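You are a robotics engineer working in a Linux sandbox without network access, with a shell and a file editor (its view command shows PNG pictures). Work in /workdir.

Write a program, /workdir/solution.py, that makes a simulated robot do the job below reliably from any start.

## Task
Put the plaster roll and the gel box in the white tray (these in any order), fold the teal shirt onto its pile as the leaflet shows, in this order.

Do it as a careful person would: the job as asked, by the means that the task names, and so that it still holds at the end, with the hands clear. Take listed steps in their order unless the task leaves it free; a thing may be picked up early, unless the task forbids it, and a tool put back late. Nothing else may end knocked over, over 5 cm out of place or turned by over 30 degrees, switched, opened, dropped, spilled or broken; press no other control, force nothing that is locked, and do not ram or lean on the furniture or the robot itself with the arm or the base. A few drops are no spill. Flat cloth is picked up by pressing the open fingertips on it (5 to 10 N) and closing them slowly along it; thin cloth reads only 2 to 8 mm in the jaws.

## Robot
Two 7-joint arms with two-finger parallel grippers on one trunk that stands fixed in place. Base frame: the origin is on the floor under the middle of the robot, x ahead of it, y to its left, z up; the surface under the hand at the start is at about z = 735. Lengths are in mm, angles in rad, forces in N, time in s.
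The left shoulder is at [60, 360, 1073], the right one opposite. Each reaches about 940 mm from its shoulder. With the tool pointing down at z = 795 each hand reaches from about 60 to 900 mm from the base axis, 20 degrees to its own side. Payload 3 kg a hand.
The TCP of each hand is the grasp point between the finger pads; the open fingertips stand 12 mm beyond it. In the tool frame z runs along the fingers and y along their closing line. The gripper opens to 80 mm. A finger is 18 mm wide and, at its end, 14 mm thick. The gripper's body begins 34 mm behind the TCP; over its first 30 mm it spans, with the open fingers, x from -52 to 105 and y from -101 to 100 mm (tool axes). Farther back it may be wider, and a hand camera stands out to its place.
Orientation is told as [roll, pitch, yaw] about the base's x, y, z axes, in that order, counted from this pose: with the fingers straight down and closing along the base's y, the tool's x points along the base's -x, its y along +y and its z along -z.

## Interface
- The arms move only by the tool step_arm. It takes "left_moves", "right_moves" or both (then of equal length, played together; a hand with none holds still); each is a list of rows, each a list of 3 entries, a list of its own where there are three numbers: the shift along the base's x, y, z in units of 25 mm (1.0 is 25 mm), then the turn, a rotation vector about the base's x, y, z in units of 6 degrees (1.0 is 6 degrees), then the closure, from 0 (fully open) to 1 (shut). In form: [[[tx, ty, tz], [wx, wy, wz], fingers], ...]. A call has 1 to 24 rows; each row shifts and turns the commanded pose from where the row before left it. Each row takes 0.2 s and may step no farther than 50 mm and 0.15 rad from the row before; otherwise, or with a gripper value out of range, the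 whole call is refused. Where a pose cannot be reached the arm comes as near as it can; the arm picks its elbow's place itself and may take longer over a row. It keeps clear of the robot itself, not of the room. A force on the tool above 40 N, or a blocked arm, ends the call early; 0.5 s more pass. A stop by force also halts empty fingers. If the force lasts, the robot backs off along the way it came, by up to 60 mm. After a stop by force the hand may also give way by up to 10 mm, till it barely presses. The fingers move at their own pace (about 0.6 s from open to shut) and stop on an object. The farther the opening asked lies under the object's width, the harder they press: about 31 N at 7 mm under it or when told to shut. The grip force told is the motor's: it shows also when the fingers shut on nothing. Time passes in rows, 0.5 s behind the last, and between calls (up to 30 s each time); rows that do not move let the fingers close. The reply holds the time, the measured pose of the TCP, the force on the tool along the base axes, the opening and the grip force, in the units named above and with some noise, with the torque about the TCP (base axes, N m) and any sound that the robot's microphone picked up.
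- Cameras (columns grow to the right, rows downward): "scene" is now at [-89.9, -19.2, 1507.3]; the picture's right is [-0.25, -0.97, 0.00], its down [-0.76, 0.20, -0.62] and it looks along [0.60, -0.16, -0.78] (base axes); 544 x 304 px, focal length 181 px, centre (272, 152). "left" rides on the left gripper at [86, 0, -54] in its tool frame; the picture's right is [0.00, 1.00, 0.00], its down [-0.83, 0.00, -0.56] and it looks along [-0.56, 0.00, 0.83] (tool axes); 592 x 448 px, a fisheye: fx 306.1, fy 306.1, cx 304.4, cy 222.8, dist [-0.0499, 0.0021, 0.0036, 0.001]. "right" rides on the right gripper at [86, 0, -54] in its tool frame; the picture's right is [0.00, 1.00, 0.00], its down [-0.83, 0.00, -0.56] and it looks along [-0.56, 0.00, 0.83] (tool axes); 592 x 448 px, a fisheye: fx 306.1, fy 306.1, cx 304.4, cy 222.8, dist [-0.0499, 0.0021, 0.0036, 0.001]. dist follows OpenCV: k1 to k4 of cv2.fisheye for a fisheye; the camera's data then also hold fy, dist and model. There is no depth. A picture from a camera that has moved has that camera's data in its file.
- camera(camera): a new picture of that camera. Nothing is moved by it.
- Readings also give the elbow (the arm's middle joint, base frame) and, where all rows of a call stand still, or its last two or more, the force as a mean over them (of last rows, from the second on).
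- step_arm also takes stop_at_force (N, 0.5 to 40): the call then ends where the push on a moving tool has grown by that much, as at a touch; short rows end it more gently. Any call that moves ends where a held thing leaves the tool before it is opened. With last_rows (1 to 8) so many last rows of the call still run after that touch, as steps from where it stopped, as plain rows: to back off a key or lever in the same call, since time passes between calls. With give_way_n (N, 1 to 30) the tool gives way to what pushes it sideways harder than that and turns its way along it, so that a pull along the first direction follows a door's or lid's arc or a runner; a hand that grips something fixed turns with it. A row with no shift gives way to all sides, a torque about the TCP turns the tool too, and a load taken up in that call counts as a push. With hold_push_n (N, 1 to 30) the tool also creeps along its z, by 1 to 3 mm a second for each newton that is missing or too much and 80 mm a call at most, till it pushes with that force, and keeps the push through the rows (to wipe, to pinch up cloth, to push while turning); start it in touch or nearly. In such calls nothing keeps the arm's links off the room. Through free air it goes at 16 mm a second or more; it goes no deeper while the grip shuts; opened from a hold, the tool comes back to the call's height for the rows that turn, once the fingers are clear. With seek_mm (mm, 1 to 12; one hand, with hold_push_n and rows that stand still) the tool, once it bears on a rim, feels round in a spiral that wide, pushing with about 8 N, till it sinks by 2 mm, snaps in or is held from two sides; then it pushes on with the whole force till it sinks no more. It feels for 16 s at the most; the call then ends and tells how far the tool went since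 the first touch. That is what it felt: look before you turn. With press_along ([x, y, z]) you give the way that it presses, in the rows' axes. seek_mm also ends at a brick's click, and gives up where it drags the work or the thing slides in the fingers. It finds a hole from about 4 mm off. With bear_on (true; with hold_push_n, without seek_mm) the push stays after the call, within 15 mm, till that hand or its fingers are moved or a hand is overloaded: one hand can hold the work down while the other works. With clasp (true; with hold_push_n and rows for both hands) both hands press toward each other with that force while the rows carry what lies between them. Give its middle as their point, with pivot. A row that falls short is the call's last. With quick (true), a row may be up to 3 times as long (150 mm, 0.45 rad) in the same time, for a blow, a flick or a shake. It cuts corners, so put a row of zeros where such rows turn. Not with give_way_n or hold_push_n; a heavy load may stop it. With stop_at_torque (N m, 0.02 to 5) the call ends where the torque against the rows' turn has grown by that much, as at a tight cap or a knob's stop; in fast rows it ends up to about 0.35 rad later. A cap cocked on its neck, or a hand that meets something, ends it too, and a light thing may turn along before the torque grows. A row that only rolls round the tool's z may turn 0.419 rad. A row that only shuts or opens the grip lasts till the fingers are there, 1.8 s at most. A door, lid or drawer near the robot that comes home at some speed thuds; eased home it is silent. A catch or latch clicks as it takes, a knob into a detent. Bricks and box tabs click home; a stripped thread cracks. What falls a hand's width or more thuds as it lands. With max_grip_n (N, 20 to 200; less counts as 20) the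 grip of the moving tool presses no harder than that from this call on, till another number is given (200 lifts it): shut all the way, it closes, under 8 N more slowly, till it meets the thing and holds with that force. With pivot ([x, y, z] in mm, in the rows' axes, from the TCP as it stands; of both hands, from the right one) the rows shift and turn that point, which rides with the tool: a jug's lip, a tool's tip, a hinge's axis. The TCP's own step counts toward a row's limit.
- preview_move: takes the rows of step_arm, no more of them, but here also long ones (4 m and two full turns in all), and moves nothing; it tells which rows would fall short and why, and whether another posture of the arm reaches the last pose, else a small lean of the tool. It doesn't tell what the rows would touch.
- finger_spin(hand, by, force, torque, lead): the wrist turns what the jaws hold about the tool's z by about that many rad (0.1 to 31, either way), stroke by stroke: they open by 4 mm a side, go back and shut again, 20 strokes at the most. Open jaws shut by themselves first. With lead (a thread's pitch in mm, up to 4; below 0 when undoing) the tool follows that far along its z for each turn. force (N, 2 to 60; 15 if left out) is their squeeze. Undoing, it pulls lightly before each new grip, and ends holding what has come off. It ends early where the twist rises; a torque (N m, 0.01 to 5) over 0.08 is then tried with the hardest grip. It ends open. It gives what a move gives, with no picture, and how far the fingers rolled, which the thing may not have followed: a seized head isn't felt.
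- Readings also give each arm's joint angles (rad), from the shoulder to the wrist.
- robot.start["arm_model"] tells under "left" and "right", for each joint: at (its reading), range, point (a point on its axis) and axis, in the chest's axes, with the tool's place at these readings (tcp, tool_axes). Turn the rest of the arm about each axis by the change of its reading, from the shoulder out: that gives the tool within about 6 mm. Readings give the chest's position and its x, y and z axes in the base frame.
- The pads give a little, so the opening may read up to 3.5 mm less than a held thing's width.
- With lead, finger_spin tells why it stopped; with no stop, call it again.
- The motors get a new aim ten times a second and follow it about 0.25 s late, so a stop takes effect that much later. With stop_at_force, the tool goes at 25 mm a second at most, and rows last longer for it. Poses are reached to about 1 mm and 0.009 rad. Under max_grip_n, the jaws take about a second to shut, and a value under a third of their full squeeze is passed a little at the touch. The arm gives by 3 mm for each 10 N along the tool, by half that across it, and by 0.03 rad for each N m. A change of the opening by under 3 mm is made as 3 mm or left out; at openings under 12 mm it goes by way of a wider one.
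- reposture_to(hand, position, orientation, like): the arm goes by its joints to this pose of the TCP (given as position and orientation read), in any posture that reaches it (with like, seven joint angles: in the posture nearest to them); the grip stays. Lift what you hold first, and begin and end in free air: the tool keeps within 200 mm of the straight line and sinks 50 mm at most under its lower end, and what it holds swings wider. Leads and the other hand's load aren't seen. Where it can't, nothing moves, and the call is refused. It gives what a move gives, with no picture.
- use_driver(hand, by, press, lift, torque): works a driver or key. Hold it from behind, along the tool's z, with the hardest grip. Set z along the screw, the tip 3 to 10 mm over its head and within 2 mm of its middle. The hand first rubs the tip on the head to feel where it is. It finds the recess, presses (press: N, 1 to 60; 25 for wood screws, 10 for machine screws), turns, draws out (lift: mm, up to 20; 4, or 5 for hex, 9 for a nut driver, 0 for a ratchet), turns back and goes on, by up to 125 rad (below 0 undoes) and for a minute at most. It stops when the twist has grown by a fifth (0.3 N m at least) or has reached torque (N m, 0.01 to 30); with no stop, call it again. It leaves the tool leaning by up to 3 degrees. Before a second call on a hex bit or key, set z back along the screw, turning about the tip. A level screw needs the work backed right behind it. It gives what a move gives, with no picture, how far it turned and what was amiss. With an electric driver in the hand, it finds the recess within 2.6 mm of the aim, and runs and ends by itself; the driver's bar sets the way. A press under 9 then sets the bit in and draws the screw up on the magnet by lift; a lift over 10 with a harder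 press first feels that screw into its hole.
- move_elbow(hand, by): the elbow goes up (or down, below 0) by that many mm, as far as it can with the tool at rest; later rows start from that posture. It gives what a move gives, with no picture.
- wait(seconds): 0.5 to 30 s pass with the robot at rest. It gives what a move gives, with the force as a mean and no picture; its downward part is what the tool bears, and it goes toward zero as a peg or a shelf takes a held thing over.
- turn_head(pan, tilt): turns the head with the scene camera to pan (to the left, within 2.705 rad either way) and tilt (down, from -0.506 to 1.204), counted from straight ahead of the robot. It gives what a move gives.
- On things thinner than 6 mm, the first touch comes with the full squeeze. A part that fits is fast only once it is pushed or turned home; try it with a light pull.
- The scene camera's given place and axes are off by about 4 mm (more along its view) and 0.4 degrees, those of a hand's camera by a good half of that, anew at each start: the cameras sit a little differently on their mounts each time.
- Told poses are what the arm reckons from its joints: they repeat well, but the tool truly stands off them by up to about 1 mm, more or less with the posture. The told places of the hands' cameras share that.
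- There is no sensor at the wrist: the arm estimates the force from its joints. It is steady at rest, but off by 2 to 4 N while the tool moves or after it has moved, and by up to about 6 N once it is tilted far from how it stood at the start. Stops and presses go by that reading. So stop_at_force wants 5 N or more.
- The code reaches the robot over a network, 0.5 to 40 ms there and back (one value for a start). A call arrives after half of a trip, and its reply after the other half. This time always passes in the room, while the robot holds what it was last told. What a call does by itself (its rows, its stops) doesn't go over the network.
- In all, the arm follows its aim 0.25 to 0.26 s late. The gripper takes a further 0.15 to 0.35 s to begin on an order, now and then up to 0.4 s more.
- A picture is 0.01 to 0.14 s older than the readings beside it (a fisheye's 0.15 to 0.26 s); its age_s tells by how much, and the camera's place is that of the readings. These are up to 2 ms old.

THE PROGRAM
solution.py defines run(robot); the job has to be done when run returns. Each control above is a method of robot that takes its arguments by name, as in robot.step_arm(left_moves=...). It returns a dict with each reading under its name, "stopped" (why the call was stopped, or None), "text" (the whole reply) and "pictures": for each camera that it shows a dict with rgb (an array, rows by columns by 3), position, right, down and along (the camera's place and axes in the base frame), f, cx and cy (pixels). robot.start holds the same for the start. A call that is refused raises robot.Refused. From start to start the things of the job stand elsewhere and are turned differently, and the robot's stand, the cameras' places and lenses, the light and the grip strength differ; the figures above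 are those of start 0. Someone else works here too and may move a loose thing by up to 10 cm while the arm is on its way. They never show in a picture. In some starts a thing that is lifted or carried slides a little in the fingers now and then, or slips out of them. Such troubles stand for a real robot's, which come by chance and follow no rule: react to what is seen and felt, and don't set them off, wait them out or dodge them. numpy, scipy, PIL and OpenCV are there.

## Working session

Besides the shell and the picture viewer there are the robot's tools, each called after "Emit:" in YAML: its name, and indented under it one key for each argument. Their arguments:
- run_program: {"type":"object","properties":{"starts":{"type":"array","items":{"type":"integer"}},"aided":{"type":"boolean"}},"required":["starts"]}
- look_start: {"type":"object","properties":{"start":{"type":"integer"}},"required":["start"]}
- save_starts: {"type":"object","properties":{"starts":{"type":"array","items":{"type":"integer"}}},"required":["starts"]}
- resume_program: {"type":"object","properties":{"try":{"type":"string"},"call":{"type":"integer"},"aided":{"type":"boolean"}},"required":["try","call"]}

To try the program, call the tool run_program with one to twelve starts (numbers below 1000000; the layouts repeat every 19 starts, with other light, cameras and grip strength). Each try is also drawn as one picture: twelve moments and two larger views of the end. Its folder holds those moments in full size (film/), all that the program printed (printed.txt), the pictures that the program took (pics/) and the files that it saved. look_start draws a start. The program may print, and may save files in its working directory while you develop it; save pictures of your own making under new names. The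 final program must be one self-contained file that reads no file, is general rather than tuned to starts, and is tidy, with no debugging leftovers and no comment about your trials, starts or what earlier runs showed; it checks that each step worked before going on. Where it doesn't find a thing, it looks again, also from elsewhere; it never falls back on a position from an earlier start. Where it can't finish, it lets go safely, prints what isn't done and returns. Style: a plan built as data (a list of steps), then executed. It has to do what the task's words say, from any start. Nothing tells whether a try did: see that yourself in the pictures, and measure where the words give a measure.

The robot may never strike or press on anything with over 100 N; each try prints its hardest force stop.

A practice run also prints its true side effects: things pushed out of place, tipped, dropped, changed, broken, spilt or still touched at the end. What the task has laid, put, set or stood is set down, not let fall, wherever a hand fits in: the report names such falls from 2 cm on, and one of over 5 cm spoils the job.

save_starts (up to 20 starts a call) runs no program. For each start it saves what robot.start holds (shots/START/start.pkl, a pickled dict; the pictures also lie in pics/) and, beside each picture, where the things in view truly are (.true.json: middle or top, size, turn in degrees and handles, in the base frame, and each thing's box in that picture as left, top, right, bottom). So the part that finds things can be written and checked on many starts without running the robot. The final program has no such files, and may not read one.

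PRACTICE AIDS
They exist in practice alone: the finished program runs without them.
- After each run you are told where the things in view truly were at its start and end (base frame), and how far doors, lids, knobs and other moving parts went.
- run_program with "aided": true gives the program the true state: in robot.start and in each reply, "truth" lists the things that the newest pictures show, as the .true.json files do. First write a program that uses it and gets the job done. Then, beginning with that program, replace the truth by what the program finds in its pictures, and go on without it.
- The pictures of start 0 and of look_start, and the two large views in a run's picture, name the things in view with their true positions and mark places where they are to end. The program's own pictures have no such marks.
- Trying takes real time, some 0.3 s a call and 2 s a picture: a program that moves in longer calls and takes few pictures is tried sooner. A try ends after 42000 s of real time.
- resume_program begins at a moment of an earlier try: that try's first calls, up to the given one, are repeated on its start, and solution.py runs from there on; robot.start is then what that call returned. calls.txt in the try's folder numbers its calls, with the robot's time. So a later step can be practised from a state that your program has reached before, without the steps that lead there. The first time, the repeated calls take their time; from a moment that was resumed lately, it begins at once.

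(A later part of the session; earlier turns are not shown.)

```bash
cd /workdir && ls && cat c3_cloth.py
```

```text
__pycache__
c1_base.py
c2_tray.py
c3_cloth.py
c4_plan.py
chk.py
ci.py
clr.py
clr2.py
dev.py
e.py
e8.py
e8_old.py
er.py
fs.py
fsd.py
hang.py
hg.py
hw.py
lib.py
log.txt
logs.sh
mk.sh
mk2.py
mock.py
multi.py
old_c3_run16.txt
old_c3_run9.txt
old_sol_run17.txt
old_sol_run18.txt
old_sol_run25.txt
osheet.py
ov.py
pics
pk.py
pl.py
pv.py
replay.py
rr.py
rs.py
runs
rv.py
rx.py
rxv.py
ry.py
ryv.py
sheet.py
shots
sm.sh
solution.py
st.py
start0
t1.py
t2.py
top.py
top2.py
truth.py
v
vt.py
wing.py

# ---------------------------------------------------------------------------- finding the shirts

# Half of the spread shirt's outline, from the middle of the hem: u to the collar, v sideways.
HALF_SHIRT = np.array([(0, 0), (0, 165), (260, 165), (247, 203), (337, 257), (405, 135),
                       (435, 60), (447, 53), (434, 28), (430, 0)], float)
SHIRT_MIDDLE = (220, 0)
FOLD_LINE = 94.0                # half the width of a folded shirt
FOLDED_LENGTH = 229.0
STATIONS = np.arange(10, 401, 10)
CLOTH = TABLE + 5               # the plane in which the shirt's outline is read

# The pad and the four toes of the print, from the middle of a folded shirt.
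PAW = np.array([(-46, -0.7), (-23.3, -33.4), (-5.7, -12.9), (-6, 12.4), (-24.1, 32.2)])
PILE_PRINT = TABLE + 31
PILE_TOP = TABLE + 42
NEAT = 25.0                     # how far a folded shirt's edges may lie from the pile's

Sight = namedtuple("Sight", "place view mask")


def half_shirt(side):
    return HALF_SHIRT * (1, side)


def shirt_outline(folded):
    """The shirt's outline with the sides named folded in."""
    outline = np.vstack([half_shirt(1), half_shirt(-1)[-2:0:-1]])
    for side in folded:
        outer = side * outline[:, 1] > FOLD_LINE
        outline[outer] = np.c_[np.where(outline[outer, 0] > 0, 421, 0), np.full(outer.sum(), side * FOLD_LINE)]
    return outline


def find_shirt(job, folded, edge):
    """Finds the shirt, by the middle of its hem, from the part of its edge whose shape is known."""
    near = job.shirt.at(SHIRT_MIDDLE) if job.shirt else np.array([620.0, -200.0])
    for shift in ((0, 0), (0, 0), (-40, 120), (-40, -120), (-90, 0)):
        view = Map(job.arms.look("right", near + shift - (10, 0)), CLOTH, near, 450)
        mask = view.teal()
        score, guess = max((view.match(mask, shirt_outline(sides), np.arange(-40, 41, 5))
                            for sides in (folded, folded[:-1])), key=lambda entry: entry[0])
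        if score < 0.5:
            continue
        shirt, share = max((view.fit(mask, edge, start) for start in (guess, job.shirt or guess)),
                           key=lambda entry: entry[1])
        middle = shirt.at(SHIRT_MIDDLE)
        agreed = score > 0.7 and np.linalg.norm(middle - guess.at(SHIRT_MIDDLE)) < 25
        if (share > 0.55 or agreed) and np.linalg.norm(middle - near) < 130:
            job.shirt = shirt
            return Sight(shirt, view, mask)
        near = guess.at(SHIRT_MIDDLE)
    raise Trouble("the shirt was not found")


def side_edge(sight, side, stations):
    """How far the cloth reaches to one side of the shirt's middle at these distances from the hem."""
    starts = sight.place.at([(u, side * 30) for u in stations])
    return 30 + sight.view.run_of(sight.mask, starts, side * sight.place.axes[1], 240)


def unmoved(arms, sight):
    """Whether the cloth under the right hand still lies as it was seen."""
    view = Map(arms.picture("right"), sight.view.z, arms.pose("right").xy, 90, 2.0)
    points = view.points(view.seen)
    changed = (sight.view.sample(sight.mask, points) > 0.5) != view.teal()[view.seen]
    return np.mean(changed * sight.view.sample(sight.view.seen, points)) < 0.12


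def spot_paw(picture, near):
    """The place of the folded shirt that shows its paw and the height of that print, or None."""
    view = Map(picture, PILE_PRINT, near, 300)
    _, _, stats, centres = cv2.connectedComponentsWithStats((~view.teal()).astype(np.uint8), connectivity=4)
    areas, centres = stats[:, cv2.CC_STAT_AREA], centres[:, ::-1] * view.scale + view.origin
    blobs = centres[(areas > 150) & (areas < 2600)]
    model = (PAW - PAW.mean(axis=0)) @ (1, 1j)
    best = (3.0, None)
    for pad in centres[(areas > 800) & (areas < 2600)]:
        for yaw in range(0, 360, 10):
            shown = blobs[cdist(Place(*pad, yaw).at(PAW - PAW[0]), blobs).argmin(axis=1)]
            middle = shown.mean(axis=0)
            factor = np.vdot(model, (shown - middle) @ (1, 1j)) / np.vdot(model, model)
            error = np.sqrt(np.mean(np.abs((shown - middle) @ (1, 1j) - factor * model) ** 2))
            if error < best[0] and 0.85 < abs(factor) < 1.35:
                paw = Place(*(view.camera[:2] + (middle - view.camera[:2]) / abs(factor)), np.angle(factor, deg=True))
                height = view.camera[2] - (view.camera[2] - PILE_PRINT) / abs(factor)
                best = (error, (Place(*paw.at(-PAW.mean(axis=0)), paw.yaw), height))
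    return best[1]


def find_paw(job, near):
    """The uppermost shirt of the pile and the height of its print, seen from straight above."""
    for shift in ((0, 0), (0, 0), (-70, -130), (-70, 130), (60, 0), (-120, 0)):
        found = spot_paw(job.arms.look("right", near + shift + (30, 0), 1010), near + shift)
        if found and np.linalg.norm(found[0].xy - near) < 50:
            return found
        near = found[0].xy if found else near
    return None


def find_packet(job):
    """The middle of the shirt that lies folded on the table."""
    near = job.shirt.at((330, 0))
    outline = rectangle(215, 180)
    for shift in ((30, 0), (30, 0), (-40, 80), (-40, -80)):
        view = Map(job.arms.look("right", near + shift, 1010), TABLE + 12, near, 250)
        mask = view.teal()
        score, guess = view.match(mask, outline, job.shirt.yaw + np.arange(-20, 21, 5))
        if score > 0.6 and np.linalg.norm(guess.xy - near) < 70:
            stations = np.arange(-85, 71, 5)
            left, right = (view.run_of(mask, guess.at(np.c_[stations, 0 * stations]), side * guess.axes[1], 150)
                           for side in (1, -1))
            slope, offset = theilslopes((left - right) / 2, stations, method="joint")[:2]
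            packet = Place(*guess.at((0, offset)), guess.yaw + np.degrees(slope))
            return Sight(packet, view, mask)
        near = guess.xy if score > 0.6 else near
    raise Trouble("the folded shirt was not found")


def end_of(sight, way):
    """How far the folded shirt reaches from its middle toward the collar (1) or the fold (-1)."""
    starts = sight.place.at([(0, v) for v in range(-20, 21, 5)])
    return np.median(sight.view.run_of(sight.mask, starts, way * sight.place.axes[0], 240))


def length_of(sight):
    return end_of(sight, 1) + end_of(sight, -1)


# ---------------------------------------------------------------------------- handling cloth

# An edge of the cloth, the way into the cloth, the tool's angles, and how much cloth to gather.
Grip = namedtuple("Grip", "edge inward yaw pitch depth")

PRESS = {"hold_push_n": 7, "press_along": [0, 0, -1]}

# Letting go of a gathered edge, row by row: the opening, how far it is stroked flat, and the lift.
SIDE_RELEASE = ((12, 0, 0), (26, 0, 1), (40, 0, 2), (40, 10, 4), (40, 22, 6), (40, 34, 9), (40, 40, 50))
HEM_RELEASE = ((12, 0, 0), (26, 0, 0), (40, 0, 0), (40, 10, 0), (40, 22, 1), (40, 34, 2), (40, 46, 5), (40, 48, 50))


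def holds_cloth(arms, hand):
    return arms.width(hand) > 1.2


def pinch_end(hand, grip, z):
    """The hand where its fingers meet."""
    return leaned(hand, Pose(*(grip.edge + grip.inward * grip.depth), z, grip.yaw, grip.pitch, opening=0))


def pinch_start(hand, grip, z):
    """The open hand with one fingertip just off the edge and the other on the cloth."""
    opening = grip.depth + 4
    return pinch_end(hand, grip, z).moved(-grip.inward * opening / 2, opening=opening)


def pinch_stroke(start, grip):
    """Poses that settle, then close the fingers while the inner one stays where it is."""
    return [start] * 3 + [start.moved(grip.inward * grip.depth * np.clip(k - 1, 0, 8) / 16,
                                      opening=start.opening * max(0, 1 - k / 8)) for k in range(1, 11)]


def hover(arms, grips):
    arms.park([hand for hand in HANDS if hand not in grips])
    arms.travel({hand: pinch_start(hand, grip, 880) for hand, grip in grips.items()}, rest=3)


def pinch(arms, grips, z):
    """Presses the open fingertips on edges of the cloth and gathers them.  Lets go if a hand gets none."""
    missing = grips
    for _ in range(4):
        starts = {hand: pinch_start(hand, grip, z) for hand, grip in missing.items()}
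        arms.move({hand: [start.moved(up=35), start] for hand, start in starts.items()})
        arms.move({hand: pinch_stroke(start, missing[hand]) for hand, start in starts.items()}, **PRESS)
        if any(arms.width(hand) > 14 for hand in missing):
            arms.move({hand: [arms.pose(hand)] * 3 for hand in missing})
        missing = {hand: grip._replace(edge=grip.edge + 4 * grip.inward) for hand, grip in missing.items()
                   if not holds_cloth(arms, hand)}
        if not missing:
            return True
        arms.move({hand: [arms.pose(hand).moved(up=35)] for hand in missing})
    arms.move({hand: [arms.pose(hand).but(opening=40)] for hand in grips})
    arms.park()
    return False


def swing(begin, end, steps):
    """Poses on an arch that keeps the flap hanging slack over its fold."""
    apex = 0.425 * np.linalg.norm(end.xy - begin.xy)
    poses = []
    for k in range(1, steps + 1):
        share = k / steps if 2 * k <= steps else (1 - np.cos(np.pi * k / steps)) / 2
        off = abs(2 * share - 1)
        rise = 1 - off ** 1.3 if 2 * k <= steps else np.sqrt(1 - off ** 2)
        poses.append(begin.toward(end, share).moved(up=apex * rise))
    return poses


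def fold_over(arms, grips, shift, landings, steps):
    """Draws the pinched shirt along by the shift and swings the pinched edge over to the landings."""
    ways = {}
    for hand, grip in grips.items():
        held = arms.pose(hand).moved(3 * grip.inward, 6)
        drawn = leaned(hand, held.moved(shift))
        drag = [held.toward(drawn, share) for share in np.linspace(0, 1, 2 + int(np.linalg.norm(shift) / 30))]
        ways[hand] = drag + [leaned(hand, pose) for pose in swing(drawn, landings[hand], steps)]
    for _ in range(4):
        if arms.move(ways):
            return
        gaps = sum(cdist([arms.pose(hand)[:3]], np.array(way)[:, :3])[0] for hand, way in ways.items())
        ways = {hand: way[min(gaps.argmin() + 1, len(way) - 1):] for hand, way in ways.items()}
    raise Trouble("the hands could not swing the cloth over")


def release(arms, onward, rows):
    """Opens the fingers and strokes the gathered edges flat as the hands leave them."""
    arms.move({hand: [leaned(hand, arms.pose(hand).moved(way * (opening / 2 - 2 + stroke), up, opening=opening))
                      for opening, stroke, up in rows] for hand, way in onward.items()})
    arms.move({hand: [arms.pose(hand).moved((0, 40 * SIDE[hand]), 90)] for hand in onward})
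    arms.park()


# ---------------------------------------------------------------------------- the side folds

CUFF = (299, 234)
CUFF_SLANT = 31
HEM_CORNER = (22, 165)
SIDE_GATHER = 28
LOOSE = 35.0                    # cloth this far beyond its fold line has not been folded in

# The folds run in a little toward the collar, so that the sleeves overlap and stiffen that end.
TAPER = 1.3
# By side: how far inside its line a fold is aimed, and the slack that is left in the sleeve.
CREASE_INSET = {1: 2, -1: 4}
SLEEVE_SLACK = {1: 37, -1: 18}


def side_grip(sight, side, hand, point, slant, pitch):
    """A grip square to a slanting edge, or as nearly so as the hand can reach."""
    for turn in [*range(slant, slant // 2, -5), slant // 2]:
        yaw = sight.place.yaw + side * turn
        grip = Grip(sight.place.at(np.multiply(point, (1, side))), -side * heading(yaw + 90), yaw, pitch, SIDE_GATHER)
        if reaches(hand, pinch_end(hand, grip, TABLE)):
            break
    return grip


def side_grips(sight, side):
    """Grips on what lies beyond the fold line: the near hand takes the sleeve and the other the hem."""
    # The hand at the hem leans back from the other one, as far as the trunk leaves it room.
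    lean = np.interp(sight.place.x, (380, 450), (-6, -18)) if side > 0 else -18
    parts = ((CUFF, CUFF_SLANT, 0, STATIONS[STATIONS > 230]), (HEM_CORNER, 0, lean, STATIONS[STATIONS < 130]))
    grips = {}
    for hand, (point, slant, pitch, stations) in zip(HANDS[::side], parts):
        reach = side_edge(sight, side, stations)
        if reach.max() < FOLD_LINE + LOOSE:
            continue
        if abs(side_edge(sight, side, [point[0]])[0] - point[1]) > 12:
            point, slant = (max(20, stations[reach.argmax()]), reach.max()), 0
        grips[hand] = side_grip(sight, side, hand, point, slant, pitch)
    return grips


def side_landings(shirt, side, grips, shift):
    """Where the hands come down: their grips mirrored in the fold line of the shifted shirt."""
    crease = Place(*shirt.at((0, side * (FOLD_LINE - CREASE_INSET[side]))), shirt.yaw - side * TAPER)
    landings = {}
    for hand, grip in grips.items():
        u, v = crease.local(grip.edge + grip.inward * grip.depth)
        sleeve = SIDE[hand] == side
        spot = crease.at((u, side * SLEEVE_SLACK[side] * sleeve - v)) + shift
        z = TABLE + (15 if sleeve and side < 0 else 11)
        landings[hand] = Pose(*spot, z, 2 * shirt.yaw - grip.yaw, grip.pitch, opening=0)
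    return landings


def shift_into_reach(job, grips):
    """How far to draw the spread shirt to the left so that the left hand reaches its part of both folds."""
    shirt = job.shirt
    room = shirt.local(job.tray.at(TRAY))[:, 1].min() - 175
    for leftward in np.arange(15, max(16, min(room, 170)), 5):
        shift = np.array([-min(20, leftward / 6), leftward])
        corner = Pose(*(shirt.at(np.multiply(HEM_CORNER, (1, -1))) + shift - (0, 15)), TABLE, pitch=-18)
        landings = side_landings(shirt, 1, grips, shift - (0, 35))
        if reaches("left", corner) and all(reaches(hand, leaned(hand, pose, 14)) for hand, pose in landings.items()):
            break
    return shift


def fold_side(job, side):
    """Folds one side with its sleeve in, till nothing of it lies beyond the fold line."""
    arms = job.arms
    folded = [1] if side < 0 else []
    edge = job.edge if folded else along_line(half_shirt(-1), 6)
    for attempt in range(5):
        sight = find_shirt(job, folded, edge)
        grips = side_grips(sight, side)
        if not grips:
            straight = np.c_[STATIONS, side * side_edge(sight, side, STATIONS)]
            ends = along_line(HALF_SHIRT[:2] * 0.4, 6), along_line(HALF_SHIRT[6:], 6)
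            job.edge = np.vstack([straight, *ends, *(part * (1, -1) for part in ends)])
            return
        hover(arms, grips)
        if "right" in grips and attempt < 2 and not unmoved(arms, sight):
            continue
        if not pinch(arms, grips, TABLE + 7):
            continue
        shift = np.zeros(2)
        if len(grips) == 2:
            shift = shift_into_reach(job, grips) if side > 0 else -15 * sight.place.axes[1]
        landings = side_landings(sight.place, side, grips, shift)
        fold_over(arms, grips, shift, {hand: leaned(hand, pose) for hand, pose in landings.items()}, 10)
        release(arms, {hand: -side * heading(pose.yaw + 90) for hand, pose in landings.items()}, SIDE_RELEASE)
        job.shirt, folded = sight.place.moved(shift), [1, -1] if side < 0 else [1]
    raise Trouble("a side of the shirt would not stay folded in")


# ---------------------------------------------------------------------------- the hem

HEM_GATHER = 38
HEM_LANDING = 410               # from where the hem lay to the collar, less what the fold takes up


def hem_grips(sight):
    """Grips just inside both corners of the hem, and where they come down on the shoulders."""
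    shirt, forward = sight.place, sight.place.axes[0]
    corners = {side: np.median(side_edge(sight, side, range(15, 46, 5))) for side in (1, -1)}
    shoulders = {side: np.median(side_edge(sight, side, range(360, 401, 5))) for side in (1, -1)}
    drift = (shoulders[1] - shoulders[-1] - corners[1] + corners[-1]) / 2
    grips, landings = {}, {}
    for hand, side in SIDE.items():
        v, yaw = side * (corners[side] - 14), shirt.yaw - side * 90
        hem = 40 - np.median(sight.view.run_of(sight.mask, shirt.at([(40, v + k) for k in (-6, 0, 6)]), -forward, 80))
        grips[hand] = Grip(shirt.at((hem, v)), forward, yaw, -14, HEM_GATHER)
        landings[hand] = Pose(*shirt.at((HEM_LANDING - HEM_GATHER, v + drift)), TABLE + 17, yaw, -14, opening=0)
    return grips, landings


def fold_hem(job):
    """Both hands take the hem, draw the shirt into reach and lay the hem up to the collar."""
    arms = job.arms
    for attempt in range(4):
        sight = find_shirt(job, [1, -1], job.edge)
        forward = sight.place.axes[0]
        grips, landings = hem_grips(sight)
        for back in range(20, 201, 10):
            if all(reaches(hand, pose.moved((60 - back) * forward)) for hand, pose in landings.items()):
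                break
        shift = -back * forward
        hover(arms, grips)
        if attempt < 2 and not unmoved(arms, sight):
            continue
        if not pinch(arms, grips, TABLE + 11):
            continue
        fold_over(arms, grips, shift, {hand: pose.moved(shift) for hand, pose in landings.items()}, 16)
        release(arms, dict.fromkeys(HANDS, forward), HEM_RELEASE)
        job.shirt = sight.place.moved(shift)
        if length_of(find_packet(job)) < FOLDED_LENGTH + 2 * NEAT:
            return
    raise Trouble("the hem would not stay folded up")


# ---------------------------------------------------------------------------- onto the pile

# A deep pinch doubles the fold over along its width, which keeps the hanging shirt from pleating.
FOLD_GATHER = 75
FULL_PINCH = 8.0                # the jaws read less where some layers have slid out under a fingertip
TAKEN_UP = 34                   # the pinched shirt hangs so much shorter than it lay
FOLD_OPENS = 58                 # the gathered fold comes to lie so far beyond the fingertips
CARRY_HEIGHT = 1000.0
PRINT_AHEAD = 18                # a shirt laid like this shows its print so much nearer the collar end

# Undoing a pinch, in the rows of a release.
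UNGATHER = ((20, 0, 2), (40, 0, 4), (60, 0, 6), (78, 0, 8), (78, 0, 8), (78, 0, 8), (78, 0, 60))
# Leaving the laid fold, row by row: the way back, the lift and the lean.
FOLD_RELEASE = ((10, 8, 46), (22, 13, 39), (36, 15, 32), (50, 15, 24), (62, 9, 16), (76, 6, 8),
                (92, 5, 0), (108, 5, 0), (124, 7, 0), (126, 100, 0), (30, 180, 0))
# Where the laid shirt is smoothed, along the pile, and the opening that each stroke begins with.
SMOOTHING = ((86, 22), (60, 30), (-90, 40))


def find_pile(job):
    found = find_paw(job, job.pile.xy if job.pile else np.array([560.0, -600.0]))
    if not found:
        raise Trouble("the pile was not found")
    job.pile, job.print_height = found


def calibrate_camera(job):
    """Looks at the pile again with the hand turned by a right angle: the camera's error turns with it.

    That error would count twice, at the pinch and at the pile, since the shirt is turned round between them.
    """
    turned = spot_paw(job.arms.look("right", job.pile.xy + (0, 30), 1010, yaw=90), job.pile.xy)
    if turned and np.linalg.norm(turned[0].xy - job.pile.xy) < 18:
        error = (turned[0].xy - job.pile.xy) @ (1, 1j) / (1j - 1)
        job.arms.camera_error["right"] = np.array([error.real, error.imag])
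        job.pile = job.pile.moved(-job.arms.camera_error["right"])


def lift_by_fold(arms, forward):
    """Peels the pinched shirt off the table, going toward its collar as far as the arm reaches."""
    held = arms.pose("right")
    high = held.but(z=CARRY_HEIGHT)
    ahead = next((far for far in range(150, 0, -10) if reaches("right", high.moved(far * forward))), 0)
    arms.move({"right": [held.moved(3 * forward, 10), held.moved(0.6 * ahead * forward, 150),
                         high.moved(ahead * forward)]}, step=30)


def way_down(pile, length, lean):
    """From beyond the pile's far edge: the collar trails onto it, then the fold is laid over toward the robot."""
    touching, end = PILE_TOP + length - TAKEN_UP, FOLD_OPENS - length / 2
    marks = ((158, CARRY_HEIGHT, 15), (158, touching - 15, 15), (114, touching - 20, 20),
             (end + 43, PILE_TOP + 46, lean - 12), (end, PILE_TOP + 29, lean), (end, PILE_TOP + 27, lean))
    return [Pose(*pile.at((u, 0)), z, pile.yaw - 90, 0, roll, 0) for u, z, roll in marks]


def leave_fold(arms, laid, forward):
    """Opens the hand and turns it upright, so that the fold drops off the lower finger, then strokes it flat."""
    for _ in range(3):
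        arms.move({"right": [laid.moved(-5 * forward, 5, opening=24)] * 2})
        if arms.width("right") > 20:
            break
    arms.move({"right": [laid.moved(-back * forward, up, roll=min(lean, laid.roll), opening=76)
                         for back, up, lean in FOLD_RELEASE]})


def lay_on_pile(job, length):
    """Turns the hanging shirt round and lets it down on the pile.  False if it has left the fingers."""
    arms = job.arms
    for lean in (52, 44, 36):
        over = way_down(job.pile, length, lean)[0]
        if not arms.move({"right": [over] * 4}):
            arms.travel({"right": over}, rest=3)
        if not holds_cloth(arms, "right"):
            return False
        found = spot_paw(arms.picture("right"), job.pile.xy)
        if found and np.linalg.norm(found[0].xy - job.pile.xy) > 15:
            job.pile = found[0]
        way = way_down(job.pile, length, lean)[1:]
        if arms.move({"right": way}, step=22):
            leave_fold(arms, way[-1], job.pile.axes[0])
            return True
    raise Trouble("the hand could not get down to the pile")


def turn_onto_pile(job):
    """Lifts the folded shirt by its fold, turns it over and lays it on the pile."""
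    arms = job.arms
    for attempt in range(5):
        sight = find_packet(job)
        packet, forward = sight.place, sight.place.axes[0]
        grips = {"right": Grip(packet.at((-end_of(sight, -1), 0)), forward, packet.yaw + 90, 0, FOLD_GATHER)}
        hover(arms, grips)
        if attempt < 2 and not unmoved(arms, sight):
            continue
        if not pinch(arms, grips, TABLE + 16):
            continue
        if attempt < 2 and arms.width("right") < FULL_PINCH:
            release(arms, {"right": -forward}, UNGATHER)
            continue
        lift_by_fold(arms, forward)
        if holds_cloth(arms, "right") and lay_on_pile(job, np.clip(length_of(sight), 200, 235)):
            return
    raise Trouble("the folded shirt would not stay in the fingers")


def smooth(job):
    """Presses lightly on the laid shirt and parts the fingers across it, at the collar and at the fold."""
    arms, pile = job.arms, job.pile
    found = find_paw(job, pile.xy)
    middle = np.clip(pile.local(found[0].xy)[1], -NEAT, NEAT) if found else 0.0
    for u, opening in SMOOTHING:
        spot = Pose(*pile.at((u, middle)), PILE_TOP + 28, pile.yaw, opening=opening)
        if arms.move({"right": [spot.moved(up=50), spot]}):
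            stroke = [spot] * 5 + [spot.toward(spot.but(opening=76), k / 6) for k in range(1, 7)]
            arms.move({"right": stroke}, **{**PRESS, "hold_push_n": 5})
        arms.rise(["right"], PILE_TOP + 80)


def check_pile(job):
    """The print on top has to be higher than the pile's was and in line with it, with no cloth far outside."""
    pile = job.pile
    found = find_paw(job, pile.xy)
    if not found or found[1] < job.print_height + 12:
        raise Trouble("the shirt does not show its print on top of the pile")
    off = np.abs(pile.local(found[0].xy) - (PRINT_AHEAD, 0)).max()
    view = Map(job.arms.picture("right"), PILE_TOP + 10, pile.xy, 220)
    outside = along_line(rectangle(FOLDED_LENGTH + 2 * NEAT, 2 * FOLD_LINE + 2 * NEAT), 4, closed=True)
    spilt = view.sample(view.teal(), pile.at(outside)).mean()
    if off > NEAT or spilt > 0.02 or abs(wrapped(found[0].yaw - pile.yaw)) > 10:
        raise Trouble("the shirt does not lie square on the pile")
```

```bash
cd /workdir && cat ry.py ryv.py mk.sh rr.py dev.py
```

```text
# resume just before the release; rows = (back, up, roll, opening) from the laid pose, one list a call
def run(robot):
    robot=Spy(robot); job=Job(robot); arms=job.arms; arms.opening['right']=0
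    laid=arms.pose('right'); forward=heading(laid.yaw+90); n=0
    job.pile=Place(*(laid.xy+forward*48),laid.yaw+90)
    for part in WAYS[RUN]:
        arms.move({'right':[laid.moved(-b*forward,u,roll=r,opening=o) for b,u,r,o in part]})
        cv2.imwrite(f'r{n}.png',arms.picture('right')['rgb'][...,::-1]); n+=1; tline(robot,job.pile,'T')
    for l in [l for l in open('log.txt') if l.startswith('T')]: print(l.replace(',','').replace('corners','').split('pile')[0].strip())
OP=[(5,5,52,24)]*2
W=lambda rows,o=76:[(*r,o) for r in rows]
END=[(108,5,0),(124,7,0),(126,100,0),(30,180,0)]
WAYS={35:[OP,W([(10,8,46),(22,13,39),(36,15,32)]),W([(50,15,24),(62,9,16),(76,6,8)]),W([(92,5,0)]+END)],
36:[OP,W([(4,8,46),(4,13,38),(6,16,30),(10,16,22),(14,14,14),(20,12,6)]),W([(30,10,0),(45,8,0),(60,6,0)]),W([(76,5,0),(92,5,0)]+END)],
37:[OP,W([(4,8,46),(4,13,38),(6,16,30),(10,16,22),(14,16,14),(18,16,6),(22,18,-2),(26,20,-10),(30,22,-18)]),W([(45,20,-18),(60,18,-18)]),W([(76,14,-12),(92,9,-6)]+END)]}
#!/bin/bash
cat c[0-9]_*.py dev.py "$@" > solution.py; python3 -m py_compile solution.py
# rr.py RUNS STARTS scale
import cv2,sys,numpy as np,glob
rows=[]
for run in sys.argv[1].split(','):
  for s in sys.argv[2].split(','):
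    fs=sorted(glob.glob(f'runs/{int(run):03d}_start{s}/r[0-9].png')); c=[]
    if not fs: continue
    for f in fs[-4:]:
        im=cv2.imread(f)[60:448,100:520]; im=np.clip(255*(im/np.percentile(im,98))**.7,0,255).astype(np.uint8).copy(); cv2.putText(im,run+' '+s+' '+f[-6:-4],(3,24),0,.9,(0,0,255),2); c.append(im)
    while len(c)<4: c.append(c[0]*0)
    rows.append(np.hstack(c[:4]))
cv2.imwrite('v/a.png',cv2.resize(np.vstack(rows),None,fx=float(sys.argv[3]),fy=float(sys.argv[3]),interpolation=cv2.INTER_AREA))

# ---- dev harness
import os, time, json
import re
RUN=int((re.findall(r'/(\d\d\d)_',os.getcwd()) or [0])[-1]); START=int((re.findall(r'start(\d+)',os.getcwd()) or [0])[-1])
LOG=open('log.txt','w')
def log(*a): LOG.write(' '.join(str(np.round(x,1).tolist()) if isinstance(x,(np.ndarray,tuple,float)) else str(x) for x in a)+'\n'); LOG.flush()
class Spy:
    def __init__(s,r): s.r=r; s.start=r.start; s.Refused=r.Refused; s.truth={}; s.take(r.start); s.t0=time.time()
    def take(s,r):
        for t in r.get('truth') or []:
            n=t['name']
            if n=='folded teal shirt': n='pile' if t['centre'][2]>757 else 'under'
            s.truth[n]=t
    def __getattr__(s,n):
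        def f(**k):
            r=getattr(s.r,n)(**k); s.take(r)
            if n=='step_arm':
                hs=[h for h in HANDS if h+'_moves' in k]
                log('  m',r['clock'],len(k[hs[0]+'_moves']),*[f"{h[0]}{np.round(r[h+'_position']).astype(int).tolist()} F{np.round(r[h+'_force']).astype(int).tolist()} w{r[h+'_width']} q{np.round(r[h+'_joint angles'],1)[[0,1,2,4,6]].tolist()}".replace(', ',',') for h in hs],'real %d'%(time.time()-s.t0))
                if 'hold_push_n' in k: log('W',*[r[h+'_width'] for h in hs])
                if r['stopped']: log('! stopped',r['clock'],r['stopped'])
                for x in r:
                    if 'reach' in x or 'short' in x: log('!',r['clock'],x[:22],str(r[x])[:110])
            if n=='reposture_to': log('R',r['clock'],k['hand'],np.array(r[k['hand']+'_joint angles']))
            if n=='camera' and 'teal shirt' in s.truth: log('Z',s.truth['teal shirt'].get('top_z'),{a:b for a,b in s.truth['teal shirt'].items() if a not in('name','box')})
            return r
        return f
NOTE=[0]; job_log=log; LAST=[None]
def note(place,view,mask):
    sig=(len(view.rgb),round(view.sample(mask,view.points(mask)).size/1500))
    if sig==LAST[0]: return
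    LAST[0]=sig
    NOTE[0]+=1; im=np.clip(view.rgb,0,255).astype(np.uint8).copy(); c=place.at((220,0)) if len(im)>600 else place.xy
    r,q=((c-view.origin)/view.scale).astype(int); h=270 if len(im)>600 else 170
    im=np.pad(im,((h,h),(h,h),(0,0)))[r:r+2*h,q:q+2*h]; cv2.imwrite(f'o{NOTE[0]}.png' if len(view.rgb)>600 else f'p{NOTE[0]}.png',im[::-1,::-1,::-1])
    S=Sight(place,view,mask)
    if len(view.rgb)>600: log('P',tuple(place),'L',side_edge(S,1,(20,120,220,320,400)).astype(int),'R',side_edge(S,-1,(20,120,220,320,400)).astype(int))
    else:
        p=place.local(view.points(mask)); p=p[(abs(p)<150).all(1)]; log('P',tuple(place),'ext',np.percentile(p,[.2,99.8],axis=0).T.round())
_run=run
def noted(f):
    def g(*a):
        s=f(*a); note(*s); return s
    return g
find_shirt=noted(find_shirt); find_packet=noted(find_packet); _fp=find_paw
def find_paw(job,near):
    r=_fp(job,near); log('paw',r and (*r[0],r[1])); job.pile and tline(job.arms.robot,job.pile,'B'); return r
def run(robot):
    robot=Spy(robot); globals().update(VAR.get(START,{})); log('#',VAR.get(START))
    jobs=[]; init=Job.__init__
    def keep(s,r): init(s,r); jobs.append(s)
    Job.__init__=keep
    _run(robot); job=jobs[0]; arms=job.arms
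    json.dump(robot.truth,open('truth.json','w'))
    if job.pile: views(robot,job)
def views(robot,job):
    arms=job.arms; p=job.pile; arms.rise(height=960); view=Map(arms.look('right',p.xy+(30,0),1010),800,p.xy,250); LAST[0]=None; note(p,view,view.teal())
    tline(robot,p,'T')
    for n,(at,yaw,pit) in enumerate((((-20,200),-90,-45),((-150,0),0,-25))):
        g=Pose(*p.at(at),865 if n else 845,p.yaw+yaw,pit)
        arms.move({'right':[g.but(z=980),g,g]}); im=arms.picture('right')['rgb']; cv2.imwrite(f'q{n}.png',im[::-1,::-1,::-1]); arms.rise(height=980)
def tline(robot,p,tag):
    t=robot.truth.get('teal shirt'); q=robot.truth.get('pile')
    if t and q:
        Q=Place(*q['centre'][:2],q['yaw']+90); L=lambda a:np.round(Q.local(np.array(a)[...,:2])).astype(int).tolist()
        log(tag+' top',t['top_z'],'corners',L(t['corners']),'neck',L(t['neck']),'hem',L(t['own_corners'][:2]),'pile moved',np.round(Q.xy-p.xy))
```

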